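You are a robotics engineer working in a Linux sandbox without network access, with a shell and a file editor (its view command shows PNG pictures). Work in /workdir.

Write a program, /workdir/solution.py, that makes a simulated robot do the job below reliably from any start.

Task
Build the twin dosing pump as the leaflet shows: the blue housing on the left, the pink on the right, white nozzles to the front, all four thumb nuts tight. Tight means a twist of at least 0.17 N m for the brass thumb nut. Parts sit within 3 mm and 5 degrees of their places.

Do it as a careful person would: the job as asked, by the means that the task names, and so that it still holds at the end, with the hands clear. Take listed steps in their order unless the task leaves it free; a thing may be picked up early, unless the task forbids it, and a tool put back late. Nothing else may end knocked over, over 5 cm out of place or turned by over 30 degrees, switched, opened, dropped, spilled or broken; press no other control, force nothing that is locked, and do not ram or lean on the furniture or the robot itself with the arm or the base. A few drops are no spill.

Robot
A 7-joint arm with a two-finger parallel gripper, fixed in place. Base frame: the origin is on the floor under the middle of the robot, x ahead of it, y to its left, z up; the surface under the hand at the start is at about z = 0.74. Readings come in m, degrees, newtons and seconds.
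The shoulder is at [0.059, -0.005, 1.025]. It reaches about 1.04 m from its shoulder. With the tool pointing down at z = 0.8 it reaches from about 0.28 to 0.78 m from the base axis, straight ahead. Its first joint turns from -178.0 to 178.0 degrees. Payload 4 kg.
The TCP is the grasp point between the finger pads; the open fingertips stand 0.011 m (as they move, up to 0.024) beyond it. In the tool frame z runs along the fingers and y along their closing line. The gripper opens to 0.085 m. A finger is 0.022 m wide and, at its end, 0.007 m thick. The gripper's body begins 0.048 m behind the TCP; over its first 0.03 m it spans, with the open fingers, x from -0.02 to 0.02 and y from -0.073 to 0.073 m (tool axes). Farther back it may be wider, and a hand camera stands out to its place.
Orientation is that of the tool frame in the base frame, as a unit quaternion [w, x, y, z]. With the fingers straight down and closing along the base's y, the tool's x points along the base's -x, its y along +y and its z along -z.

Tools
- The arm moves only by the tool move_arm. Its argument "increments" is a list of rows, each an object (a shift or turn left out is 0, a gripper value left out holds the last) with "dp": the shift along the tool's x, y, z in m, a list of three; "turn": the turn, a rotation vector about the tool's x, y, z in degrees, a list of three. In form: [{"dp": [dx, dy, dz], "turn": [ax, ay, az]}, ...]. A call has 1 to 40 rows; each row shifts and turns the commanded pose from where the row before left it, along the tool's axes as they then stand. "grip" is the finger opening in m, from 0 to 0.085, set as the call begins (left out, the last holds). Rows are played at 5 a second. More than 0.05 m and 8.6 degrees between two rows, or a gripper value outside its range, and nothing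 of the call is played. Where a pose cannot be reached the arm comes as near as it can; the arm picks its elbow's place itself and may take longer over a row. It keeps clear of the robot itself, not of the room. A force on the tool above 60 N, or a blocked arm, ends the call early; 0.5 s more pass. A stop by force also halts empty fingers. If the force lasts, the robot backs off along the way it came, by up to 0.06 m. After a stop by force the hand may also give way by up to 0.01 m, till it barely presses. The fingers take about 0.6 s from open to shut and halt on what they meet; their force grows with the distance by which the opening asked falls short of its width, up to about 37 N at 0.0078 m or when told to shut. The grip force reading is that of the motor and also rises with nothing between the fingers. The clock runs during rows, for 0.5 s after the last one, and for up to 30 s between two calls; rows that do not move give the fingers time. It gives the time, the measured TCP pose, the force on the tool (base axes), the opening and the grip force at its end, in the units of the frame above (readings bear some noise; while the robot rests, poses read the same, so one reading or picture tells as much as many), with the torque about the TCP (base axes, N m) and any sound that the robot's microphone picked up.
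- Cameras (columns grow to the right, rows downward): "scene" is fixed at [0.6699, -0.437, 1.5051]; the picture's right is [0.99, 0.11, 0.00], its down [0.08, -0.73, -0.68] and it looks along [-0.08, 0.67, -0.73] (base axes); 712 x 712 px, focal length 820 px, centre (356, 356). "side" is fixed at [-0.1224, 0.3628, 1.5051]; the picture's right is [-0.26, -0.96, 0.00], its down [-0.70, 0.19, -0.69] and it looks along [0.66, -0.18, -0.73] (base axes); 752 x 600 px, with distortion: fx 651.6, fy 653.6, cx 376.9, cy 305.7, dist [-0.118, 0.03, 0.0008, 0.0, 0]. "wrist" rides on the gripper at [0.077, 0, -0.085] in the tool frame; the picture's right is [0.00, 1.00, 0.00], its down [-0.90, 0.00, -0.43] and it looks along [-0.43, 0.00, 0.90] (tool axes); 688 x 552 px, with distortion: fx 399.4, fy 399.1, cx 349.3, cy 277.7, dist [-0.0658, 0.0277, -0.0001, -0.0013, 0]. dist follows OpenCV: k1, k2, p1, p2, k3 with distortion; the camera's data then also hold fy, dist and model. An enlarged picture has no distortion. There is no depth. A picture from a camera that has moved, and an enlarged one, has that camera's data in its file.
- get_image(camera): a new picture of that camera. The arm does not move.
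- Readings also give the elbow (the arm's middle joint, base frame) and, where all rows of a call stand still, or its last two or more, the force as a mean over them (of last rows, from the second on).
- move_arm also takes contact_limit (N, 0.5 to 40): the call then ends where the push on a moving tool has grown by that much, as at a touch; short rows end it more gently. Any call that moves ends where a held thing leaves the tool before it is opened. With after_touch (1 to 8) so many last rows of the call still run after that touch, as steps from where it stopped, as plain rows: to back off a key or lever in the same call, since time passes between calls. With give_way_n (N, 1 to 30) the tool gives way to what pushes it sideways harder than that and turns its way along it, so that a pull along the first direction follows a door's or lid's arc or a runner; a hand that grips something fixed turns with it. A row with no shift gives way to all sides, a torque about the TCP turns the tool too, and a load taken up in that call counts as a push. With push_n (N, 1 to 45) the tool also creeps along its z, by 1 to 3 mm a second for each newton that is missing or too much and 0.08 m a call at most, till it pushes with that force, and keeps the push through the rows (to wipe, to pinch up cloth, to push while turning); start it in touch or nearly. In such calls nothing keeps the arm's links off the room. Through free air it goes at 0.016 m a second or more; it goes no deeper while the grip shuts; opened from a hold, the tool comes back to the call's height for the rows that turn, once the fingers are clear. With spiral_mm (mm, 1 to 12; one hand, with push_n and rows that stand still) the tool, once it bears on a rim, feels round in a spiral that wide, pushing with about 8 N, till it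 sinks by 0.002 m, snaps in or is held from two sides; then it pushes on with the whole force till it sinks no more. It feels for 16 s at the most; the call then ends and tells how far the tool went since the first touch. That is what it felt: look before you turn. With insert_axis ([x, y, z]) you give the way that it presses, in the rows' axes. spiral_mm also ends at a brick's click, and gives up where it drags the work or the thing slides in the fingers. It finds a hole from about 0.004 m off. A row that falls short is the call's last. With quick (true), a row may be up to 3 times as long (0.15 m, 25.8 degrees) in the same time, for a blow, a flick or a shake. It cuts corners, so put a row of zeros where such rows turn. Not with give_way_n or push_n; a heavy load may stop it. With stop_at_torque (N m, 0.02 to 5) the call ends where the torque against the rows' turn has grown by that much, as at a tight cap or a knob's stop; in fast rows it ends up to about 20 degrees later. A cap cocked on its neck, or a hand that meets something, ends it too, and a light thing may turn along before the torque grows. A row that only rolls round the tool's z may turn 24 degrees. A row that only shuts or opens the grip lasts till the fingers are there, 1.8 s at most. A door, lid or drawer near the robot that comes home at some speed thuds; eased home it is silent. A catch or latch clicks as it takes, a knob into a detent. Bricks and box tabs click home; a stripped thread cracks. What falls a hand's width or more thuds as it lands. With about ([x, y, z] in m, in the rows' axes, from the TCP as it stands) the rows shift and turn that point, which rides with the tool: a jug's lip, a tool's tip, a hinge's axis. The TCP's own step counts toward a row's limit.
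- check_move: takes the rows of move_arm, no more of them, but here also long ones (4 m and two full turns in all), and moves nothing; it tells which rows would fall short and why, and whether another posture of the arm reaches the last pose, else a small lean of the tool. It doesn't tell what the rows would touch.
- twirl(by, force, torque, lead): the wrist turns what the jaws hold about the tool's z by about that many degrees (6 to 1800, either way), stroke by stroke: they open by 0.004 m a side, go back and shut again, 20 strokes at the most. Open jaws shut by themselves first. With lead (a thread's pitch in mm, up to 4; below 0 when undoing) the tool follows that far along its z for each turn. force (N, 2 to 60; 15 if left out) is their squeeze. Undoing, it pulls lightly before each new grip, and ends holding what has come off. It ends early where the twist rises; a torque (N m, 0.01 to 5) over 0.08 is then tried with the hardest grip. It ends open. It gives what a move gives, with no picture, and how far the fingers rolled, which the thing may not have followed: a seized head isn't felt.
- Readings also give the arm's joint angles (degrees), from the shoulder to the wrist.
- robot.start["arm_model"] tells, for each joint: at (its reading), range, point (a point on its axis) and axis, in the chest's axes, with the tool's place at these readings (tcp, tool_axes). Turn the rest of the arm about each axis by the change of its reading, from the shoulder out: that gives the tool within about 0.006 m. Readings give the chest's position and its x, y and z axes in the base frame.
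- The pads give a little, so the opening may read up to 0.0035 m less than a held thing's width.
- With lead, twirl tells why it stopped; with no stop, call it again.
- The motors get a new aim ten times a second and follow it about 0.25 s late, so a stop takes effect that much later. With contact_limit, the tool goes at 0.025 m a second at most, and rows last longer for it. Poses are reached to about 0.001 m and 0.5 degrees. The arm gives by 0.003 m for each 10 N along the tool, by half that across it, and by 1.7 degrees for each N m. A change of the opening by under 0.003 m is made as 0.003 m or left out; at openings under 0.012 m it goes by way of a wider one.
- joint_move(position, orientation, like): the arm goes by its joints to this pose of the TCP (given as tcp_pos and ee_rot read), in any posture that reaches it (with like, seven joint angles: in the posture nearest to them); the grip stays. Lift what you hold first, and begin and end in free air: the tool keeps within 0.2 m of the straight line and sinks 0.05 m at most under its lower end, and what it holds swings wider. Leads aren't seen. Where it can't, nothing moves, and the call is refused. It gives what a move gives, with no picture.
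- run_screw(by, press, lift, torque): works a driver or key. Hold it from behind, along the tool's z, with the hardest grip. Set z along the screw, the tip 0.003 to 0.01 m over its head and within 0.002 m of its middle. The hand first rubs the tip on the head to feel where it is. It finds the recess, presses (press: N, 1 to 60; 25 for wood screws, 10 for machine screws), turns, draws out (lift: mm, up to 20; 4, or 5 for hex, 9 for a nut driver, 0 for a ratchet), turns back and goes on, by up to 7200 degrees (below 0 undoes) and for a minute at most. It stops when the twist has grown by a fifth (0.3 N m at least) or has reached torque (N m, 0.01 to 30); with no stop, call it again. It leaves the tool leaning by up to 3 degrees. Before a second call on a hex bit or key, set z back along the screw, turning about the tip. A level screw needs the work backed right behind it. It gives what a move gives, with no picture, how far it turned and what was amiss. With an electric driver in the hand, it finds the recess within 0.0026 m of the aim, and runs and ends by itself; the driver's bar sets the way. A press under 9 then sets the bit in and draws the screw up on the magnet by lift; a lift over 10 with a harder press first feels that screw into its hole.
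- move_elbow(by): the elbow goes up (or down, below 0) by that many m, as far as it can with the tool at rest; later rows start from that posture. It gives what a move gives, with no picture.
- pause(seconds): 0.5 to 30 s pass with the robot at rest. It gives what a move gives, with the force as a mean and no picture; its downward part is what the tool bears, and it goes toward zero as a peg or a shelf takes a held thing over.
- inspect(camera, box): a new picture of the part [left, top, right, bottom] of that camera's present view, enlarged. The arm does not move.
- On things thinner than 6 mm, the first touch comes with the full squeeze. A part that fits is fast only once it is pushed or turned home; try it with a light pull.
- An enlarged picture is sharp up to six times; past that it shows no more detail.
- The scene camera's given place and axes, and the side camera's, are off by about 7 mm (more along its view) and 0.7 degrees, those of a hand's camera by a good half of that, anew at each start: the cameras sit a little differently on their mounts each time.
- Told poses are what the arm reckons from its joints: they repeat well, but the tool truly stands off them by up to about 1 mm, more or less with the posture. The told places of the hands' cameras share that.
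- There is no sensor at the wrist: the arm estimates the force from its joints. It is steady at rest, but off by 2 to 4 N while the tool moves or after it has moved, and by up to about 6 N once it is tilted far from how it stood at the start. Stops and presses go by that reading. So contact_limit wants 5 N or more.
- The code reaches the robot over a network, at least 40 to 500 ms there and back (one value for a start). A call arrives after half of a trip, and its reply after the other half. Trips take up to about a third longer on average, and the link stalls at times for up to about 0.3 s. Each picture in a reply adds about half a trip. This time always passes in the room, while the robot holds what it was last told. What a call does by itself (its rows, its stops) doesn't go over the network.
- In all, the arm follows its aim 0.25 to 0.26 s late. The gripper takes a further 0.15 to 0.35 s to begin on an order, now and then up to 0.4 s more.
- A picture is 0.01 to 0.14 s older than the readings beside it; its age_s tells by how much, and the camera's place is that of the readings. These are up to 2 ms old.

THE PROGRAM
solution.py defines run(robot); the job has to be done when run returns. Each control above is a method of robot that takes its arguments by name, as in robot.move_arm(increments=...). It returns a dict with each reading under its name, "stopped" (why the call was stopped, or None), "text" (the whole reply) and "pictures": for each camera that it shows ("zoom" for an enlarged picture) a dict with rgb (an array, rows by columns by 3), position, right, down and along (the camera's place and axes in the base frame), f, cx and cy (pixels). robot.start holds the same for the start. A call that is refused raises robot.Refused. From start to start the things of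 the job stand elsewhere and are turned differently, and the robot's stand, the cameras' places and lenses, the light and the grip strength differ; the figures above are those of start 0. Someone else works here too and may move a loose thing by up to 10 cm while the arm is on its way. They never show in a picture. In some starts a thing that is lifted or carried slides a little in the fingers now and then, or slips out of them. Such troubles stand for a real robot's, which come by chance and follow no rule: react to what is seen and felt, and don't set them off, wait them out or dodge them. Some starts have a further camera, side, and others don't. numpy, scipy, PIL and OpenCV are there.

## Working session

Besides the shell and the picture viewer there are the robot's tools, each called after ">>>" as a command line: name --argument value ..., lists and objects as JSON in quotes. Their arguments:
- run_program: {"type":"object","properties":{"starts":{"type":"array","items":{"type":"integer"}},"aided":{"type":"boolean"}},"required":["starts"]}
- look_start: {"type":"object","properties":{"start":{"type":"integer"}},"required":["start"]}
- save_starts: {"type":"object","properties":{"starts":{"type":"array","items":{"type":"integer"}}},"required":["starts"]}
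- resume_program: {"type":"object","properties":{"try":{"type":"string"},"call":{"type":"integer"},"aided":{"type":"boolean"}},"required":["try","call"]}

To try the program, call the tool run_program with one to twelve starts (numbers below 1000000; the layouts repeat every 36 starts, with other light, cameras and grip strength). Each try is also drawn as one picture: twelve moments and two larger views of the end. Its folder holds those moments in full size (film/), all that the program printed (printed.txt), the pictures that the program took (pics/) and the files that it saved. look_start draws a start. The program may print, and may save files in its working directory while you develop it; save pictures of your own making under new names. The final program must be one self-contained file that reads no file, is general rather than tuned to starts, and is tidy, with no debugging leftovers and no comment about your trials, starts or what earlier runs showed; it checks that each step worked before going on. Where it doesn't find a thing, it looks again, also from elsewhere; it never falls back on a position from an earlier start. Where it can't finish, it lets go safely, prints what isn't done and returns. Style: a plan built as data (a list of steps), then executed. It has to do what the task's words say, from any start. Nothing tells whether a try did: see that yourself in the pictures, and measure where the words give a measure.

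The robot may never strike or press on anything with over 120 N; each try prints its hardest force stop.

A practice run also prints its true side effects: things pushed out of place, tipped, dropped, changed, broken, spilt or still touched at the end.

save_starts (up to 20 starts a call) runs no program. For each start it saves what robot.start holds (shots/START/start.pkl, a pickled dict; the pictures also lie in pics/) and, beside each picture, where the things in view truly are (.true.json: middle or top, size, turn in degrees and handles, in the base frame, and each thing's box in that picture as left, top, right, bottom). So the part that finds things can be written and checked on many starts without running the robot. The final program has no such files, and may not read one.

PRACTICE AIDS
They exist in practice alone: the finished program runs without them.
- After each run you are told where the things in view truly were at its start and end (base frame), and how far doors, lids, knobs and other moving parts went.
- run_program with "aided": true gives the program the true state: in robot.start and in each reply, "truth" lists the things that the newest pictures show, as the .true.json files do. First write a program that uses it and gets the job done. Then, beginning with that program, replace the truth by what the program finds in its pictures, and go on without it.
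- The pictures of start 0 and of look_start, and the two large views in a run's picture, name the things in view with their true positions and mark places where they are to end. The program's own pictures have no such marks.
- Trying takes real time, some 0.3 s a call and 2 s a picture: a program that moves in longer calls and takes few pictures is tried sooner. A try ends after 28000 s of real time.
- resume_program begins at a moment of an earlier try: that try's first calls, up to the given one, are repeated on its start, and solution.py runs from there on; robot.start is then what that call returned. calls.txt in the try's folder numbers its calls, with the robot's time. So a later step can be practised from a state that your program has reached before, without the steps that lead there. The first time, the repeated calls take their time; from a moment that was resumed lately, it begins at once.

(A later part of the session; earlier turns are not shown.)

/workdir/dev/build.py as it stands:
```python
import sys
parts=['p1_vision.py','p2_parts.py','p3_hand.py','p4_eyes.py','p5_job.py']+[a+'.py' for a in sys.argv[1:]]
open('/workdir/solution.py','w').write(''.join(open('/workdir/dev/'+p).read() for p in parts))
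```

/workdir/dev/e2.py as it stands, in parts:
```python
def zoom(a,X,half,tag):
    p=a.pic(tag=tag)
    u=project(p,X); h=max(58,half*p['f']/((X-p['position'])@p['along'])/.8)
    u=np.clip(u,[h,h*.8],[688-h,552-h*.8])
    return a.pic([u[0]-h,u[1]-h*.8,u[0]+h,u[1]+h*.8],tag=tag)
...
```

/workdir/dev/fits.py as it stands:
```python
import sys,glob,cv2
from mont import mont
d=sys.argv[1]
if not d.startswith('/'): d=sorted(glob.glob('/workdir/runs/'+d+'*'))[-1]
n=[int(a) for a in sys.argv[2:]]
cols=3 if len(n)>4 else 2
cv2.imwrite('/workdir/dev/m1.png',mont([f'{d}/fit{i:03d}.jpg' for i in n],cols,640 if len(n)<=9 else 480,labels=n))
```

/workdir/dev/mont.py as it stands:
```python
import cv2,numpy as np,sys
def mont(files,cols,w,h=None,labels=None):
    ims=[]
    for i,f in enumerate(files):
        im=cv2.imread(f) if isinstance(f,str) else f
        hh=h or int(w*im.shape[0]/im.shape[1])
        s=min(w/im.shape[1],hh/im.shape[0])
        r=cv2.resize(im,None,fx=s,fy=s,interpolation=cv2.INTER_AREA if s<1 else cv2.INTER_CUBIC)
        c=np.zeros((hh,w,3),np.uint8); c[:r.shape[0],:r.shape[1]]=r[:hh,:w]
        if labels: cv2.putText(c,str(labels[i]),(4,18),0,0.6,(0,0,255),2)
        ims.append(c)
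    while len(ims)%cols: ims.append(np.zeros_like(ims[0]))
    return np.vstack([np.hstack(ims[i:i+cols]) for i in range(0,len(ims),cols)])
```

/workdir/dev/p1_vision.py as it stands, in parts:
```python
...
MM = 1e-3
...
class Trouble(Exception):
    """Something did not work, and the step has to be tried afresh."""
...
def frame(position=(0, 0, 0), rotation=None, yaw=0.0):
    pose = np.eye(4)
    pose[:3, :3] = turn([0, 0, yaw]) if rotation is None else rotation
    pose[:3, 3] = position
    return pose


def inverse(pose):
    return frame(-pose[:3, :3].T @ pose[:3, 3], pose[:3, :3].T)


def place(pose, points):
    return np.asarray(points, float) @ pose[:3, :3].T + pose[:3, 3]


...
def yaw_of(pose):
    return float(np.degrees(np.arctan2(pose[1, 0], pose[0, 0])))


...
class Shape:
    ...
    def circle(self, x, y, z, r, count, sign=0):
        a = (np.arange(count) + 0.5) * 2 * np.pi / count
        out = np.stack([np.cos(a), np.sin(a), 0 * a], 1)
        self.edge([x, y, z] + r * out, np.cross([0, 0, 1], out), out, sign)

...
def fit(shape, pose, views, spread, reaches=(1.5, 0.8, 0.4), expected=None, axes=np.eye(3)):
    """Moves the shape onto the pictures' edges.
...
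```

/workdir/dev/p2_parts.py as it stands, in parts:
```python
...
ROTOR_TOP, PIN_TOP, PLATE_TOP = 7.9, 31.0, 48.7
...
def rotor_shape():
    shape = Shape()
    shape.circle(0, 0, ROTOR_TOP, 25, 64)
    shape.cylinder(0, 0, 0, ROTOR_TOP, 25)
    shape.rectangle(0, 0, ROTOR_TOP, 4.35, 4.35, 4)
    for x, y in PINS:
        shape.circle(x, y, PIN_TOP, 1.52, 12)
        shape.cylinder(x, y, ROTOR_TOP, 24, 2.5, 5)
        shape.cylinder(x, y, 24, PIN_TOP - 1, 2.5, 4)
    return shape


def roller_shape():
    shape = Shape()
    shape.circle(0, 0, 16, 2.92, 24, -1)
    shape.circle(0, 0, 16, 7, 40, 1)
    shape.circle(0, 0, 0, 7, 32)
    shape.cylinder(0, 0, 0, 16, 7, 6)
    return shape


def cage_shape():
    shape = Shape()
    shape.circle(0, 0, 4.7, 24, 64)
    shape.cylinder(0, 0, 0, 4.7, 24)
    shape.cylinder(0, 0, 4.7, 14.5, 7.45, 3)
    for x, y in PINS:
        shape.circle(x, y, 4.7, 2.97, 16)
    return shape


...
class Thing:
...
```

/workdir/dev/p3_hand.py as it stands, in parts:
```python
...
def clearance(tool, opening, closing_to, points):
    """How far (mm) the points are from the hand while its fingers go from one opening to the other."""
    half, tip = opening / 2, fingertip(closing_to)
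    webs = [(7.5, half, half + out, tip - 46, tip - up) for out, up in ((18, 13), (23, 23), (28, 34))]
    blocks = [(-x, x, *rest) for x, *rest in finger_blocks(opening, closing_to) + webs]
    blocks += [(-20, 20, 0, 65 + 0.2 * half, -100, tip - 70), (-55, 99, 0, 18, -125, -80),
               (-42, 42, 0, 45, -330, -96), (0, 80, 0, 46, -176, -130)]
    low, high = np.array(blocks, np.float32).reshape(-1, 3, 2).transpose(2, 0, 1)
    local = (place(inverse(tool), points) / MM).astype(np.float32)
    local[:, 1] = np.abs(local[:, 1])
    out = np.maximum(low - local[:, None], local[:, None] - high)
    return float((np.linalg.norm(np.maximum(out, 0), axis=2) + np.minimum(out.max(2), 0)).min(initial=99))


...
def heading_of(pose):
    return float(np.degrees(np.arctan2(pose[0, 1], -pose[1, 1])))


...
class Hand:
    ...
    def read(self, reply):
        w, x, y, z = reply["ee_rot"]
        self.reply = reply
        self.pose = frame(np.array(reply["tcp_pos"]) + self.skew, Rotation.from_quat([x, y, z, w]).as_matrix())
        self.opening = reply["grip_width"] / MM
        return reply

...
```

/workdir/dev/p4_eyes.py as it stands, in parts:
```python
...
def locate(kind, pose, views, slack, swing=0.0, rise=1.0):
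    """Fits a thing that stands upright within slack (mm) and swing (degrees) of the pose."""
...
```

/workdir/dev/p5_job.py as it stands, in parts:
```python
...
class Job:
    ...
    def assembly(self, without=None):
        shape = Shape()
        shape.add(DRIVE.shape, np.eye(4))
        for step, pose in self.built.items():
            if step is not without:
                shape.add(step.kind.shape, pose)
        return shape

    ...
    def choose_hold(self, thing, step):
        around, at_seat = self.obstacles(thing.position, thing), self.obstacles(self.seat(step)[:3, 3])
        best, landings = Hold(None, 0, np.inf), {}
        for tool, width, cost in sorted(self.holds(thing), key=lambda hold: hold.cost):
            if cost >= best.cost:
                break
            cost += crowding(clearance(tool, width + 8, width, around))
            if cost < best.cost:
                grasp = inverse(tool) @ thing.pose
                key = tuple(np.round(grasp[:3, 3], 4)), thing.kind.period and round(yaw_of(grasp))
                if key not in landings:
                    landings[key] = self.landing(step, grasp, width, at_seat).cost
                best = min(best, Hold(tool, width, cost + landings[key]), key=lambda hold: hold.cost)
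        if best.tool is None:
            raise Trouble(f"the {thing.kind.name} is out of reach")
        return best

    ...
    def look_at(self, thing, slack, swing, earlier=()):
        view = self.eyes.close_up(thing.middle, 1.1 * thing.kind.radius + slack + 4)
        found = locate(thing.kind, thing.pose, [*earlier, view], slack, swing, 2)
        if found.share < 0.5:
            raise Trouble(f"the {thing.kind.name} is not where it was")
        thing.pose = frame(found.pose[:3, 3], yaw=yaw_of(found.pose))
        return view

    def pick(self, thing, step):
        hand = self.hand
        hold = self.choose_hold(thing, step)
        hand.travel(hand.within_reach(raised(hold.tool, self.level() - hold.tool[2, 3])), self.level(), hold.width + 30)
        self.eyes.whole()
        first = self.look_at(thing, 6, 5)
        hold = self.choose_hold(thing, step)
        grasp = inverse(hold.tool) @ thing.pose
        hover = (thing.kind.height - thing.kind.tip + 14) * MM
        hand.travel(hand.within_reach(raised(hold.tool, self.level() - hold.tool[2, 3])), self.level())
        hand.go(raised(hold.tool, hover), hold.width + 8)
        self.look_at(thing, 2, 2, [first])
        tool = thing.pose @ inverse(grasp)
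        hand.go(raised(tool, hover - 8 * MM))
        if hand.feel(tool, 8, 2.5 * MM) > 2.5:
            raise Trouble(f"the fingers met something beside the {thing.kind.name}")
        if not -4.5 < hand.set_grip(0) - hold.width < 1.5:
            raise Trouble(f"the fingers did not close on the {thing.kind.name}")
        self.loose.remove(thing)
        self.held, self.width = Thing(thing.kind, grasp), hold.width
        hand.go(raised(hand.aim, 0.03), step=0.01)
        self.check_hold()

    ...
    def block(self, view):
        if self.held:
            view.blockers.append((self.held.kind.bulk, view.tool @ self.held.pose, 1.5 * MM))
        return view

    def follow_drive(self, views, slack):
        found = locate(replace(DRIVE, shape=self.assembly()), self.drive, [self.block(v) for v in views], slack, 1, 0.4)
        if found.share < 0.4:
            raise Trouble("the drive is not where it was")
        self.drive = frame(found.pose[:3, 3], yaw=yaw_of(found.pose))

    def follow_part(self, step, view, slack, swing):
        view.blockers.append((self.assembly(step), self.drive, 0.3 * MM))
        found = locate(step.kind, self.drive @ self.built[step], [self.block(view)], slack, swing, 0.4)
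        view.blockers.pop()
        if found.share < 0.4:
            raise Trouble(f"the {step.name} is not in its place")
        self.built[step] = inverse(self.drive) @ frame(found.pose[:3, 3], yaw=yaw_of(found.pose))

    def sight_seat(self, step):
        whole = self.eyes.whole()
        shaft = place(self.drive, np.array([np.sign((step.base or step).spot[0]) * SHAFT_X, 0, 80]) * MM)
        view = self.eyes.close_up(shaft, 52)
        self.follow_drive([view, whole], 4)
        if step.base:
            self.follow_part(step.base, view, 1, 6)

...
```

View /workdir/dev/m1.png

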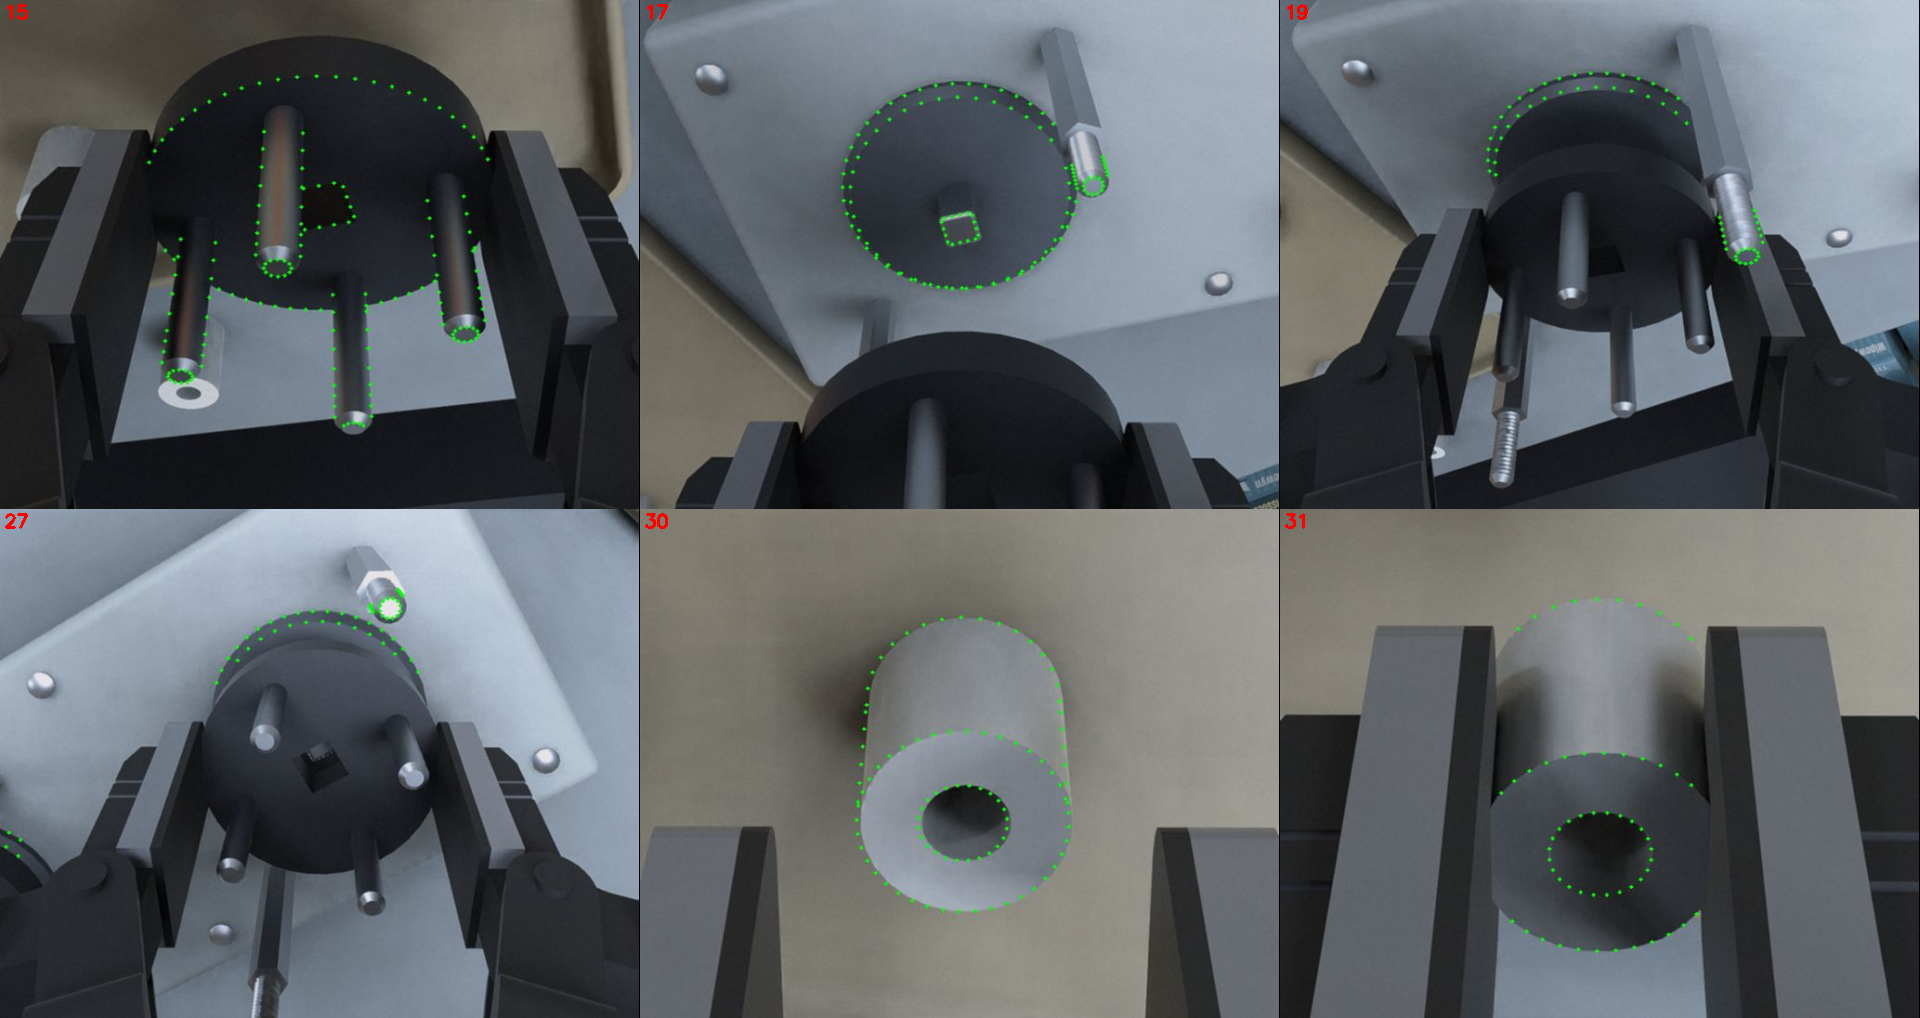

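```bash
cd /workdir/dev; python3 - <<'E'
s=open('p2_parts.py').read()
s=s.replace("shape.circle(0, 0, 16, 7, 40, 1)","shape.circle(0, 0, 16, 7, 40)")
s=s.replace("""    shape.circle(0, 0, ROTOR_TOP, 25, 64)
""","""    shape.circle(0, 0, ROTOR_TOP, 25, 64)
    shape.circle(0, 0, 0, 25, 48)
""")
s=s.replace("""    shape.circle(0, 0, 4.7, 24, 64)
""","""    shape.circle(0, 0, 4.7, 24, 64)
    shape.circle(0, 0, 0, 24, 48)
""")
open('p2_parts.py','w').write(s)
s=open('p3_hand.py').read()
s=s.replace("""    local = (place(inverse(tool), points) / MM).astype(np.float32)
""","""    lowest = place(tool, np.array([[-11, 0, tip], [11, 0, tip]]) * MM)[:, 2].min()
    local = (place(inverse(tool), points[points[:, 2] > lowest - 1.2 * MM]) / MM).astype(np.float32)
""")
open('p3_hand.py','w').write(s)
s=open('p5_job.py').read()
s=s.replace("""                key = tuple(np.round(grasp[:3, 3], 4)), thing.kind.period and round(yaw_of(grasp))
""","""                key = *np.round(grasp[:3, 3], 4), round(heading_of(inverse(grasp))) % (thing.kind.period or 1)
""")
s=s.replace("""        self.held, self.width = Thing(thing.kind, grasp), hold.width
""","""        self.held, self.width = Thing(thing.kind, inverse(hand.pose) @ thing.pose), hold.width
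""")
a=s.index("    def follow_drive"); b=s.index("    def follow_part")
s=s[:a]+'''    def follow_drive(self, views):
        found = fit(self.assembly(), self.drive, [self.block(view) for view in views], (0.3, 0.3, 0.1, 0.01, 0.01, 0.05))
        if found.share < 0.4:
            raise Trouble("the drive is not where it was")
        self.drive = frame(found.pose[:3, 3], yaw=yaw_of(found.pose))

'''+s[b:]
s=s.replace("self.follow_drive([view, whole], 4)","self.follow_drive([view, whole])")
s=s.replace("found = locate(step.kind, self.drive @ self.built[step], [self.block(view)], slack, swing, 0.4)","found = fit(step.kind.shape, self.drive @ self.built[step], [self.block(view)], (slack, slack, 0.3, 0.1, 0.1, swing))")
s=s.replace("if found.share < 0.5:","if found.share < 0.3:").replace("if found.share < 0.4:","if found.share < 0.25:")
open('p5_job.py','w').write(s)
E
python3 build.py debug truth
```

```text
(no output)
```

>>> run_program --starts '[31]' --aided true

```text
start 31: the program crashed; ended at 260 s after 194 calls; force stops 0; side effects: pump tray pink is still touched; picture: runs/015_start31/film.png
truly, at the start (base frame, m): pump drive middle [0.395, -0.227, 0.796], turned -108.0 degrees; rotor middle [0.355, -0.025, 0.759], turned -88.0 degrees; roller middle [0.266, 0.026, 0.748], turned 163.0 degrees; roller middle [0.336, 0.134, 0.752], turned -75.0 degrees; roller middle [0.493, 0.177, 0.752], turned 131.0 degrees; roller middle [0.337, 0.029, 0.752], turned -138.0 degrees; roller cage middle [0.44, -0.021, 0.751], turned -88.0 degrees; blue pump housing middle [0.522, 0.008, 0.775], turned -88.0 degrees; rotor middle [0.366, -0.43, 0.759], turned -88.0 degrees; roller middle [0.3, -0.51, 0.748], turned -74.0 degrees; roller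 middle [0.468, -0.499, 0.752], turned -157.0 degrees; roller middle [0.261, -0.525, 0.748], turned -54.0 degrees; roller middle [0.415, -0.59, 0.752], turned 126.0 degrees; roller cage middle [0.451, -0.427, 0.751], turned -88.0 degrees; pink pump housing middle [0.535, -0.45, 0.775], turned -88.0 degrees; brass thumb nut middle [0.46, 0.1, 0.75], turned -88.0 degrees
truly, at the end (base frame, m): pump drive middle [0.395, -0.227, 0.796], turned -108.0 degrees; rotor middle [0.413, -0.173, 0.812], turned -107.0 degrees; roller middle [0.418, -0.156, 0.813], turned 126.0 degrees; roller middle [0.396, -0.168, 0.813], turned -164.0 degrees; roller middle [0.493, 0.177, 0.752], turned 131.0 degrees; roller middle [0.408, -0.191, 0.813], turned -169.0 degrees; roller cage middle [0.44, -0.021, 0.751], turned -88.0 degrees; blue pump housing middle [0.522, 0.008, 0.775], turned -88.0 degrees; rotor middle [0.379, -0.281, 0.812], turned -108.0 degrees; roller middle [0.3, -0.51, 0.748], turned -74.0 degrees; roller middle [0.43, -0.179, 0.813], turned 118.0 degrees; roller middle [0.261, -0.525, 0.748], turned -54.0 degrees; roller middle [0.415, -0.59, 0.752], turned 126.0 degrees; roller cage middle [0.451, -0.427, 0.751], turned -88.0 degrees; pink pump housing middle [0.535, -0.45, 0.775], turned -88.0 degrees; brass thumb nut middle [0.46, 0.1, 0.75], turned -88.0 degrees
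Traceback (most recent call last):
  File "solution.py", line 1033, in run
    job.do(step)
    ~~~~~~^^^^^^
  File "solution.py", line 1069, in g
    try: r = f(self, *a, **k)
             ~^^^^^^^^^^^^^^^
  File "solution.py", line 1024, in do
    self.pick(min(things, key=lambda thing: np.linalg.norm(thing.position - self.seat(step)[:3, 3])), step)
    ~~~~~~~~~^^^^^^^^^^^^^^^^^^^^^^^^^^^^^^^^^^^^^^^^^^^^^^^^^^^^^^^^^^^^^^^^^^^^^^^^^^^^^^^^^^^^^^^^^^^^^^
  File "solution.py", line 926, in pick
    raise Trouble(f"the fingers met something beside the {thing.kind.name}")
<run_path>.Trouble: the fingers met something beside the roller
```

```bash
cd /workdir; cat $(ls -d runs/* | tail -1)/log.txt | grep -v calibrate | cut -c1-200 | head -150
```

```text
[30.3] choose_hold rotor twist -8 tilt 0 rel [ 0.    0.   22.34] w 50 cost 0.1 cpu 0.1
[36.3]   fit13 look_at rotor [ 1.16  1.36 -0.26  0.07  0.    0.37] 0.86/218 [356.2 -23.6 743.7] -87.6
[36.3] choose_hold rotor twist -8 tilt 0 rel [ 0.    0.   22.34] w 50 cost 0.1 cpu 0.1
[40.1]   fit14 look_at rotor [ 0.07  0.04  0.35  0.1  -0.04 -0.01] 0.84/432 [356.2 -23.6 744.1] -87.6
[45.1] feel left 0.6 [-0.6, -1.0, 1.0]  cpu 0.0
[47.8] set_grip 0 -> 49.6 40.8 N [-0.7, -1.1, 1.0] cpu 0.0
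[49.4]   fit15 check_hold rotor [ 0.3  -0.32  0.09 -0.01  0.02 -0.07] 0.87/179 [356.3 -23.4 774.6] -87.7
[52.8]   fit16 check_hold rotor [-0.01 -0.    0.04  0.02  0.03 -0.03] 0.78/179 [ 413.4 -172.6  875.4] -107.3
[52.8]   fit17 follow_drive shape [-0.16  0.13  0.16 -0.   -0.    0.01] 0.66/334 [ 396.2 -225.8  740.1] -107.7
[55.3]   fit18 check_hold rotor [ 0.03  0.01 -0.04 -0.    0.01  0.  ] 0.79/179 [ 412.8 -171.9  815. ] -107.3
[55.3]   fit19 follow_drive shape [ 0.56  0.03 -0.08 -0.    0.   -0.06] 0.55/189 [ 396.7 -225.7  740. ] -107.8
[60.0] feel left 1.3 [-0.6, 1.6, 1.3]  cpu 0.0
[60.0] landed left rotor Landing(yaw=np.int64(0), drop=0, cost=0.06849849873927895) 1.33 0.08 [-0.6, 1.6, 1.3] None
[62.1] set_grip 54 -> 54.4 0.1 N [-0.2, 1.5, -0.9] cpu 0.0
[64.9]   fit20 follow_part rotor [ 0.09  0.2   0.04  0.01 -0.02 -0.22] 0.74/186 [ 413.9 -172.2  797.1] -108.0
[64.9] do left rotor DONE joints [-44.4, 28.6, -24.7, 111.7, 16.6, 43.1, -22.9] cpu 0.7
[64.9] choose_hold rotor twist 27 tilt 0 rel [ 0.    0.   22.34] w 50 cost 0.3 cpu 0.1
[68.5]   fit21 look_at rotor [ 1.    1.16 -0.16  0.05  0.02 -0.36] 0.90/216 [ 367.  -428.8  743.8] -88.4
[68.5] choose_hold rotor twist 11 tilt 0 rel [ 0.    0.   22.34] w 50 cost 0.3 cpu 0.1
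[72.5]   fit22 look_at rotor [ 0.27  0.    0.29  0.02 -0.08 -0.26] 0.83/433 [ 367.3 -428.8  744.1] -88.6
[77.5] feel left 0.5 [-0.9, -0.4, 0.3]  cpu 0.0
[80.1] set_grip 0 -> 49.9 40.9 N [-0.9, -0.4, 0.3] cpu 0.0
[81.8]   fit23 check_hold rotor [-0.02 -0.45  0.23 -0.02  0.14 -0.28] 0.85/203 [ 367.  -428.4  774.5] -88.3
[84.9]   fit24 check_hold rotor [-0.02 -0.02  0.04  0.03  0.02 -0.01] 0.81/203 [ 379.6 -278.4  875. ] -107.7
[84.9]   fit25 follow_drive shape [-0.38 -0.09  0.05  0.    0.    0.03] 0.59/256 [ 396.3 -225.8  740.1] -107.7
[87.5]   fit26 check_hold rotor [ 0.05 -0.   -0.04 -0.01  0.03 -0.01] 0.80/203 [ 379.6 -279.1  815.2] -107.7
[87.5]   fit27 follow_drive shape [ 0.26 -0.19  0.01 -0.   -0.    0.01] 0.56/112 [ 396.6 -226.   740.1] -107.7
[92.4] feel left 1.5 [-0.7, 1.4, 3.0]  cpu 0.0
[92.4] landed right rotor Landing(yaw=np.int64(0), drop=0, cost=0.21724437552053844) 1.47 0.2 [-0.7, 1.4, 3.0] None
[94.5] set_grip 54 -> 53.6 0.1 N [0.1, 1.0, 0.6] cpu 0.0
[97.3]   fit28 follow_part rotor [ 0.17 -0.53 -0.04 -0.03 -0.01 -0.01] 0.80/197 [ 379.7 -279.9  797. ] -107.7
[97.3] do right rotor DONE joints [-53.6, 30.8, -17.4, 105.7, 12.4, 45.7, -33.0] cpu 0.7
[97.3] choose_hold roller twist 6 tilt 0 rel [ 0.    0.   31.09] w 14 cost 0.3 cpu 0.1
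[101.3]   fit29 look_at roller [1.04 0.69 0.25 0.02 0.03 0.01] 0.99/93 [338.   29.7 744.3] -138.0
[101.3] choose_hold roller twist 6 tilt 0 rel [ 0.    0.   31.09] w 14 cost 0.3 cpu 0.1
[105.1]   fit30 look_at roller [-0.16 -0.14 -0.6  -0.04 -0.06  0.  ] 0.97/186 [337.9  29.5 743.7] -138.0
[108.5] feel left 1.1 [-1.3, 0.9, 0.0]  cpu 0.0
[110.6] set_grip 0 -> 13.7 40.9 N [-1.3, 0.8, 0.1] cpu 0.0
[112.3]   fit31 check_hold roller [ 0.25 -0.41 -0.22  0.02  0.12 -0.  ] 0.70/57 [337.8  29.9 774.3] -138.1
[116.0]   fit32 check_hold roller [ 0.    0.01  0.   -0.03  0.03  0.  ] 0.72/57 [ 407.6 -189.6  874.9] -167.9
[116.0]   fit33 follow_drive shape [-0.14  0.34 -0.2  -0.   -0.   -0.07] 0.57/956 [ 396.4 -225.7  739.9] -107.8
[116.0]   fit34 follow_part rotor [ 0.06 -0.   -0.02 -0.03 -0.05  0.04] 0.67/190 [ 413.7 -172.2  796.9] -108.0
[118.4]   fit35 check_hold roller [ 0.12  0.01 -0.11 -0.03  0.11  0.  ] 0.77/57 [ 408.1 -189.6  833.8] -167.9
[118.4]   fit36 follow_drive shape [ 0.05 -0.38  0.03  0.   -0.   -0.01] 0.58/725 [ 396.5 -226.1  739.9] -107.8
[118.4]   fit37 follow_part rotor [-0.02  0.01  0.03 -0.02 -0.04  0.21] 0.60/124 [ 413.8 -172.5  797. ] -107.8
[124.7] feel left 1.3 [0.3, 1.0, 3.4]  cpu 0.0
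[124.7] landed roller 1 of the left rotor Landing(yaw=np.int64(300), drop=0, cost=0.2491129000003778) 1.27 -0.02 [0.3, 1.0, 3.4] None
[126.9] set_grip 18 -> 18.4 0.0 N [0.1, 1.1, 0.1] cpu 0.0
[130.1]   fit38 follow_part roller [ 0.34 -0.17  0.07 -0.    0.01  1.79] 0.98/64 [ 408.6 -189.8  804.9] -106.0
[130.1] do roller 1 of the left rotor DONE joints [-50.3, 28.4, -29.9, 109.5, 18.9, 47.4, -7.5] cpu 0.8
[130.1] choose_hold roller twist 6 tilt -12 rel [ 1.46  0.   30.94] w 14 cost 3.3 cpu 0.5
[133.9]   fit39 look_at roller [ 0.9   1.17  0.67 -0.01  0.02  0.02] 0.95/93 [266.9  27.2 740.7] 163.0
[133.9] choose_hold roller twist 5 tilt -12 rel [ 1.46 -0.   30.94] w 14 cost 3.3 cpu 0.5
[138.1]   fit40 look_at roller [-0.3  -0.08 -0.7  -0.   -0.01  0.03] 0.96/186 [266.6  27.1 740. ] 163.0
[141.5] feel left 0.5 [-2.7, 1.5, -0.1]  cpu 0.0
[143.6] set_grip 0 -> 13.7 40.9 N [-2.7, 1.4, 0.1] cpu 0.0
[145.3]   fit41 check_hold roller [ 0.34 -0.27 -0.26 -0.01 -0.01  0.01] 0.98/59 [267.   26.8 770.2] 163.1
[149.3]   fit42 check_hold roller [-0.08 -0.03  0.16  0.1   0.15 -0.08] 0.84/55 [ 418.6 -155.6  874.6] 117.2
[149.3]   fit43 follow_drive shape [-0.07  0.01 -0.17 -0.01 -0.    0.03] 0.61/973 [ 396.4 -226.1  739.7] -107.8
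[149.3]   fit44 follow_part rotor [-0.03  0.01  0.04 -0.03 -0.09  0.31] 0.59/170 [ 413.6 -172.5  796.8] -107.4
[151.6]   fit45 check_hold roller [ 0.09 -0.01 -0.14  0.08 -0.02 -0.07] 0.76/55 [ 418.9 -154.9  833.9] 117.3
[151.6]   fit46 follow_drive shape [-0.15  0.04 -0.03 -0.01 -0.   -0.01] 0.59/783 [ 396.3 -226.   739.7] -107.8
[151.6]   fit47 follow_part rotor [-0.04  0.01 -0.03  0.   -0.   -0.07] 0.71/128 [ 413.5 -172.5  796.8] -107.5
[157.2] feel left 0.3 [-1.8, 1.2, -0.3]  cpu 0.0
[157.2] landed roller 2 of the left rotor Landing(yaw=np.int64(225), drop=4, cost=1.9088648003495907) 0.31 4.17 [-1.8, 1.2, -0.3] None
[159.5] set_grip 18 -> 18.4 0.0 N [-1.8, 1.0, -0.1] cpu 0.0
[162.8]   fit48 follow_part roller [-0.13  0.65  0.04  0.   -0.   -3.01] 0.95/55 [ 418.7 -154.7  804.7] -110.5
[162.8] do roller 2 of the left rotor DONE joints [-44.1, 35.2, -29.3, 97.6, 14.8, 63.8, -23.0] cpu 1.7
[162.8] choose_hold roller twist 29 tilt 0 rel [ 0.    0.   31.09] w 14 cost 4.4 cpu 6.1
[172.8]   fit49 look_at roller [1.83 1.23 0.62 0.02 0.02 0.  ] 1.00/94 [ 469.8 -497.8  744.6] -157.0
[172.8] choose_hold roller twist 29 tilt 0 rel [ 0.    0.   31.09] w 14 cost 4.4 cpu 5.9
[182.4]   fit50 look_at roller [-0.09 -0.04 -0.19 -0.02  0.05 -0.  ] 0.98/188 [ 469.7 -497.8  744.4] -157.0
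[185.8] feel left 0.3 [-1.6, 1.5, -1.5]  cpu 0.0
[188.0] set_grip 0 -> 13.9 40.9 N [-1.6, 1.6, -1.6] cpu 0.0
[189.6]   fit51 check_hold roller [-0.43 -0.24  0.19  0.    0.12  0.  ] 0.79/58 [ 469.7 -497.7  774.4] -157.0
[194.1]   fit52 check_hold roller [-0.07  0.01  0.07 -0.02 -0.1   0.  ] 0.84/58 [ 430.1 -177.8  875.3] 117.6
[194.1]   fit53 follow_drive shape [ 0.12 -0.06  0.11 -0.   -0.   -0.06] 0.63/1080 [ 396.4 -226.1  739.8] -107.8
[194.1]   fit54 follow_part rotor [-0.01  0.06  0.18  0.03  0.05  0.42] 0.60/169 [ 413.6 -172.5  797.1] -107.2
[196.4]   fit55 check_hold roller [ 0.1   0.01 -0.08 -0.04  0.1   0.  ] 0.91/58 [ 431.2 -178.   834.2] 118.0
[196.4]   fit56 follow_drive shape [ 0.02  0.07  0.15 -0.    0.   -0.03] 0.62/741 [ 396.4 -226.   740. ] -107.9
[196.4]   fit57 follow_part rotor [ 0.05  0.12 -0.06 -0.06 -0.    0.07] 0.64/103 [ 413.7 -172.3  797.2] -107.1
[201.2] feel left 0.6 [-0.9, 1.9, 0.7]  cpu 0.0
[201.2] landed roller 3 of the left rotor Landing(yaw=np.int64(225), drop=10.5, cost=4.142210577779936) 0.58 10.95 [-0.9, 1.9, 0.7] None
[203.6] set_grip 18 -> 17.5 0.0 N [-1.1, 1.7, 1.0] cpu 0.0
[206.8]   fit58 follow_part roller [ 0.13 -0.73  0.02 -0.   -0.01 -2.01] 1.00/65 [ 431.  -178.3  805.1] -109.1
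[206.8] do roller 3 of the left rotor DONE joints [-34.5, 25.5, -11.6, 106.8, 6.5, 48.2, -87.3] cpu 12.7
[206.8] choose_hold roller twist 4 tilt 0 rel [ 0.    0.   31.09] w 14 cost 4.1 cpu 4.3
[216.3]   fit59 look_at roller [0.67 1.   0.42 0.02 0.03 0.  ] 0.98/93 [336.7 135.  744.4] -75.0
[216.3] choose_hold roller twist 4 tilt 0 rel [ 0.    0.   31.09] w 14 cost 4.1 cpu 4.8
[224.7]   fit60 look_at roller [ 0.46  0.2   1.49 -0.02  0.06  5.06] 0.96/186 [337.1 135.2 745.9] -69.9
[227.9] feel left 0.7 [-1.1, 0.2, 0.3]  cpu 0.0
[230.1] set_grip 0 -> 13.2 40.9 N [-0.9, 0.7, 0.5] cpu 0.0
[231.7]   fit61 check_hold roller [-0.7  -0.11  1.83  0.01  0.04 -0.  ] 0.89/56 [336.6 134.5 774. ] -70.0
[236.2]   fit62 check_hold roller [-0.05 -0.    0.1   0.04  0.04  0.  ] 0.96/56 [ 397.  -166.8  874.4] -151.8
[236.2]   fit63 follow_drive shape [ 0.11  0.16 -0.28 -0.01 -0.    0.03] 0.67/1330 [ 396.5 -225.9  739.7] -107.8
[236.2]   fit64 follow_part rotor [-0.01 -0.02 -0.06  0.04  0.04 -0.33] 0.71/147 [ 413.8 -172.2  796.8] -107.4
[238.5]   fit65 check_hold roller [ 0.02 -0.01 -0.02  0.04  0.01 -0.  ] 0.93/56 [ 397.5 -166.9  833.9] -152.4
[238.5]   fit66 follow_drive shape [-0.04 -0.09 -0.06 -0.01 -0.   -0.02] 0.64/1246 [ 396.5 -225.9  739.6] -107.9
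[238.5]   fit67 follow_part rotor [ 0.03 -0.08 -0.07  0.03 -0.01  0.18] 0.67/124 [ 413.8 -172.3  796.7] -107.3
[243.3] feel left 0.5 [-0.8, 0.5, 0.5]  cpu 0.0
[243.3] landed roller 4 of the left rotor Landing(yaw=np.int64(315), drop=10.5, cost=3.5462915585710895) 0.48 10.86 [-0.8, 0.5, 0.5] None
[245.4] set_grip 18 -> 18.0 0.1 N [-0.7, 0.5, 0.5] cpu 0.0
[248.6]   fit68 follow_part roller [ 0.06  0.01  0.07  0.01 -0.    5.18] 1.00/66 [ 396.7 -167.   804.7] -102.1
[248.6] do roller 4 of the left rotor DONE joints [-47.9, 23.8, -28.0, 112.4, 14.7, 47.2, -35.6] cpu 9.8
[248.6] choose_hold roller twist 6 tilt 0 rel [ 0.    0.   31.09] w 14 cost 0.4 cpu 0.1
[252.7]   fit69 look_at roller [1.15 0.77 0.45 0.03 0.   0.  ] 0.94/93 [ 301.2 -509.2  740.5] -74.0
[252.7] choose_hold roller twist 6 tilt 0 rel [ 0.    0.   31.09] w 14 cost 0.4 cpu 0.1
[256.4]   fit70 look_at roller [-0.18  0.34 -1.12  0.01 -0.02  2.89] 0.94/186 [ 301.  -508.9  739.3] -71.1
[259.8] feel left 7.3 [-1.1, 1.6, 2.8] STOP cpu 0.0
[259.8] TROUBLE in do the fingers met something beside the roller
```

```bash
cd /workdir/dev
cat > x_nut.py <<'E'
PLAN = [PLAN[12], PLAN[14]]
E
python3 build.py debug truth x_nut
```

```text
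(no output)
```

>>> run_program --starts '[31]' --aided true

```text
start 31: the program ran to its end; ended at 274 s after 82 calls; force stops 0; side effects: none; picture: runs/016_start31/film.png
truly, at the start (base frame, m): pump drive middle [0.395, -0.227, 0.796], turned -108.0 degrees; rotor middle [0.355, -0.025, 0.759], turned -88.0 degrees; roller middle [0.266, 0.026, 0.748], turned 163.0 degrees; roller middle [0.336, 0.134, 0.752], turned -75.0 degrees; roller middle [0.493, 0.177, 0.752], turned 131.0 degrees; roller middle [0.337, 0.029, 0.752], turned -138.0 degrees; roller cage middle [0.44, -0.021, 0.751], turned -88.0 degrees; blue pump housing middle [0.522, 0.008, 0.775], turned -88.0 degrees; rotor middle [0.366, -0.43, 0.759], turned -88.0 degrees; roller middle [0.3, -0.51, 0.748], turned -74.0 degrees; roller middle [0.468, -0.499, 0.752], turned -157.0 degrees; roller middle [0.261, -0.525, 0.748], turned -54.0 degrees; roller middle [0.415, -0.59, 0.752], turned 126.0 degrees; roller cage middle [0.451, -0.427, 0.751], turned -88.0 degrees; pink pump housing middle [0.535, -0.45, 0.775], turned -88.0 degrees; brass thumb nut middle [0.46, 0.1, 0.75], turned -88.0 degrees
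truly, at the end (base frame, m): pump drive middle [0.395, -0.226, 0.796], turned -107.0 degrees; rotor middle [0.355, -0.025, 0.759], turned -88.0 degrees; roller middle [0.266, 0.026, 0.748], turned 163.0 degrees; roller middle [0.336, 0.134, 0.752], turned -75.0 degrees; roller middle [0.493, 0.177, 0.752], turned 131.0 degrees; roller middle [0.337, 0.029, 0.752], turned -138.0 degrees; roller cage middle [0.44, -0.021, 0.751], turned -88.0 degrees; blue pump housing middle [0.407, -0.171, 0.824], turned -107.0 degrees; rotor middle [0.366, -0.43, 0.759], turned -88.0 degrees; roller middle [0.3, -0.51, 0.748], turned -74.0 degrees; roller middle [0.468, -0.499, 0.752], turned -157.0 degrees; roller middle [0.261, -0.525, 0.748], turned -54.0 degrees; roller middle [0.415, -0.59, 0.752], turned 126.0 degrees; roller cage middle [0.451, -0.427, 0.751], turned -88.0 degrees; pink pump housing middle [0.535, -0.45, 0.775], turned -88.0 degrees; brass thumb nut middle [0.393, -0.137, 0.848], turned -160.0 degrees
```

```bash
cd /workdir; cat $(ls -d runs/* | tail -1)/log.txt | grep -v calibrate | cut -c1-400 | head -150
```

```text
[30.2] choose_hold blue housing twist -44 tilt 0 rel [ 0.    0.   74.08] w 27.4 cost 0.8 cpu 0.0
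[37.0]   fit13 look_at blue housing [1.6  0.48 0.09 0.04 0.03 0.4 ] 0.87/220 [528.1   8.6 744.1] -87.6
[37.0] choose_hold blue housing twist -44 tilt 0 rel [ 0.    0.   74.08] w 27.4 cost 0.8 cpu 0.0
[40.3]   fit14 look_at blue housing [ 0.14 -0.15  0.17 -0.18 -0.18  0.04] 0.82/413 [528.2   8.5 744.3] -87.6
[43.7] feel left 0.8 [-0.5, 0.1, 1.1]  cpu 0.0
[45.8] set_grip 0 -> 28.1 40.4 N [-0.9, -0.3, 1.5] cpu 0.0
[47.5]   fit15 check_hold blue housing [0.29 0.04 0.06 0.14 0.13 0.04] 0.83/155 [528.3   8.2 774.4] -87.6
[51.2]   fit16 check_hold blue housing [-0.12  0.08  0.11 -0.1  -0.08 -0.  ] 0.77/155 [ 413.1 -172.8  875.3] -107.7
[51.2]   fit17 follow_drive shape [-0.16  0.25 -0.   -0.    0.   -0.02] 0.83/128 [ 396.1 -225.7  740. ] -107.7
[53.5]   fit18 check_hold blue housing [ 0.14 -0.08 -0.11  0.08  0.08 -0.04] 0.73/154 [ 413.1 -172.5  833. ] -107.6
[53.5]   fit19 follow_drive shape [ 0.14 -0.16 -0.01 -0.    0.   -0.  ] 0.84/128 [ 396.3 -225.8  740. ] -107.7
[61.0] feel left 0.4 [-2.2, 0.1, -1.1]  cpu 0.0
[61.0] landed blue housing Landing(yaw=np.int64(0), drop=0, cost=0.3699919767924794) 0.36 -1.37 [-2.2, 0.1, -1.1] None
[63.4] set_grip 31.4 -> 31.9 0.0 N [-2.4, 0.3, -0.5] cpu 0.0
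[66.6]   fit20 follow_part blue housing [-0.3   0.22 -1.34 -0.02 -0.02  0.09] 0.77/209 [ 413.  -172.3  793.1] -107.6
[66.6] do blue housing DONE joints [-35.9, 21.9, -12.7, 108.1, 6.0, 50.9, -42.7] cpu 0.5
[66.6] choose_hold thumb nut twist 3 tilt 0 rel [ 0.    0.   28.25] w 24.6 cost 0.1 cpu 0.1
[71.0]   fit21 look_at thumb nut [ 1.82  1.24  2.99 -0.01  0.02 -0.1 ] 0.79/86 [461.8 101.2 747. ] -88.1
[71.0] choose_hold thumb nut twist 3 tilt 0 rel [ 0.    0.   28.25] w 24.6 cost 0.1 cpu 0.1
[74.8]   fit22 look_at thumb nut [-1.13 -0.41 -3.48 -0.02  0.03 -1.07] 0.78/172 [460.7 100.8 743.5] -89.2
[78.0] feel left 0.5 [-0.2, 0.1, 0.0]  cpu 0.0
[80.3] set_grip 0 -> 24.4 41.1 N [-0.4, 0.2, 0.3] cpu 0.0
[82.0]   fit23 check_hold thumb nut [ 0.82 -0.5  -0.97 -0.11 -0.1  -0.  ] 0.75/71 [461.7 101.3 774.7] -89.1
[85.9]   fit24 check_hold thumb nut [ 0.38  0.01 -0.37 -0.04  0.45  0.  ] 0.70/71 [ 395.3 -136.9  876.1] -122.7
[85.9]   fit25 follow_drive shape [ 0.06  0.14  0.03 -0.    0.   -0.03] 0.65/644 [ 396.3 -225.7  740. ] -107.7
[88.0]   fit26 check_hold thumb nut [-0.    0.01  0.01 -0.04 -0.01  0.  ] 0.72/71 [ 395.  -136.2  857.2] -122.8
[88.0]   fit27 follow_drive shape [ 0.09 -0.01 -0.17 -0.    0.   -0.04] 0.69/534 [ 396.4 -225.7  739.8] -107.8
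[92.7] feel left 5.1 [0.1, 1.7, 0.2] STOP cpu 0.0
[92.7] nut 5.071881199420494 5.043354268929878 [0.1, 1.7, 0.2] stopped in row 10: the force on the tool changed by as much as was asked; the commanded pose now lies on the row's line, as far along as the tool got
[92.7]   fit28 check_hold thumb nut [-0.01  0.01  0.24 -0.01  0.41  0.  ] 0.80/70 [ 395.2 -136.9  847.4] -122.8
[157.0] twirl t: 157.0
tcp_pos: [0.3932, -0.1372, 0.8737]
ee_rot: [0.001, 0.56, 0.828, 0.008]
force: [-0.2, 1.7, -1.0]
mean force: [-0.17, 1.77, -1.02]
wrist_torque: [-0.07, 0.21, -0.04]
grip_width: 0.0364
finger_force: 0.0
joint angles: [26.9, 39.0, 75.8, 119.1, -46.1, 59.7, -175.2]
elbow: [0.3051, 0.1133, 1.3479]
chest position: [-0.0, -0.0001, 1.0251]
chest axes: [[1.0, 0.0, 0.0], [0.0, 1.0, 0.0], [0.0, 0.0, 1.0]]
fingers rolled: 950.0
strokes: 6 3.2238462660237888
[230.3] twirl t: 230.3
tcp_pos: [0.3932, -0.1377, 0.8718]
ee_rot: [0.001, 0.564, 0.826, 0.006]
force: [-0.5, 0.6, -1.6]
mean force: [-0.64, 0.54, -1.63]
wrist_torque: [0.05, 0.0, 0.05]
grip_width: 0.0364
finger_force: 0.1
joint angles: [26.8, 39.2, 75.6, 119.2, -46.3, 59.4, -175.6]
elbow: [0.3059, 0.1129, 1.3471]
chest position: [-0.0, -0.0001, 1.0251]
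chest axes: [[1.0, 0.0, 0.0], [0.0, 1.0, 0.0], [0.0, 0.0, 1.0]]
fingers rolled: 900.0
strokes: 6 1.3078555757081167
[270.9] twirl t: 270.9
tcp_pos: [0.393, -0.1376, 0.8707]
ee_rot: [0.008, -0.031, 0.999, 0.005]
force: [0.2, 2.3, -0.1]
mean force: [0.21, 2.36, -0.12]
wrist_torque: [-0.2, 0.14, -0.19]
grip_width: 0.0364
finger_force: 0.1
joint angles: [16.8, 28.4, 55.2, 119.4, -33.0, 48.1, -118.2]
elbow: [0.2579, 0.0511, 1.393]
chest position: [-0.0, -0.0001, 1.0251]
chest axes: [[1.0, 0.0, 0.0], [0.0, 1.0, 0.0], [0.0, 0.0, 1.0]]
fingers rolled: 322.0
strokes: 4
stopped: the twist at the wrist rose to the torque asked for 0.008708346930341726
[272.8] do front thumb nut on the left DONE joints [20.0, 25.1, 58.7, 117.0, -28.4, 52.5, -122.3] cpu 0.8
```

```bash
cd /workdir/dev; tail -12 ../runs/016_start31/calls.txt | cut -c1-200; ls ../runs/016_start31/pics | tail -8; python3 - <<'E'
import cv2,glob
from mont import mont
d='/workdir/runs/016_start31/'
z=sorted(glob.glob(d+'pics/*zoom.png'))[-3:]
cv2.imwrite('m1.png',mont([d+f'fit{i:03d}.jpg' for i in (15,20,21,23,25,28)]+z,3,600,labels=[15,20,21,23,25,28,'t1','t2','t3']))
E
```

```text
71 88.7 s inspect
72 89.9 s move_arm
73 92.7 s move_arm
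74 92.8 s inspect
75 157.0 s twirl
76 157.1 s inspect
77 230.3 s twirl
78 230.5 s inspect
79 270.9 s twirl
80 271.0 s inspect
81 272.8 s move_arm
82 274.2 s move_arm
088_zoom.json
088_zoom.png
091_zoom.json
091_zoom.png
094_zoom.json
094_zoom.png
097_zoom.json
097_zoom.png
```

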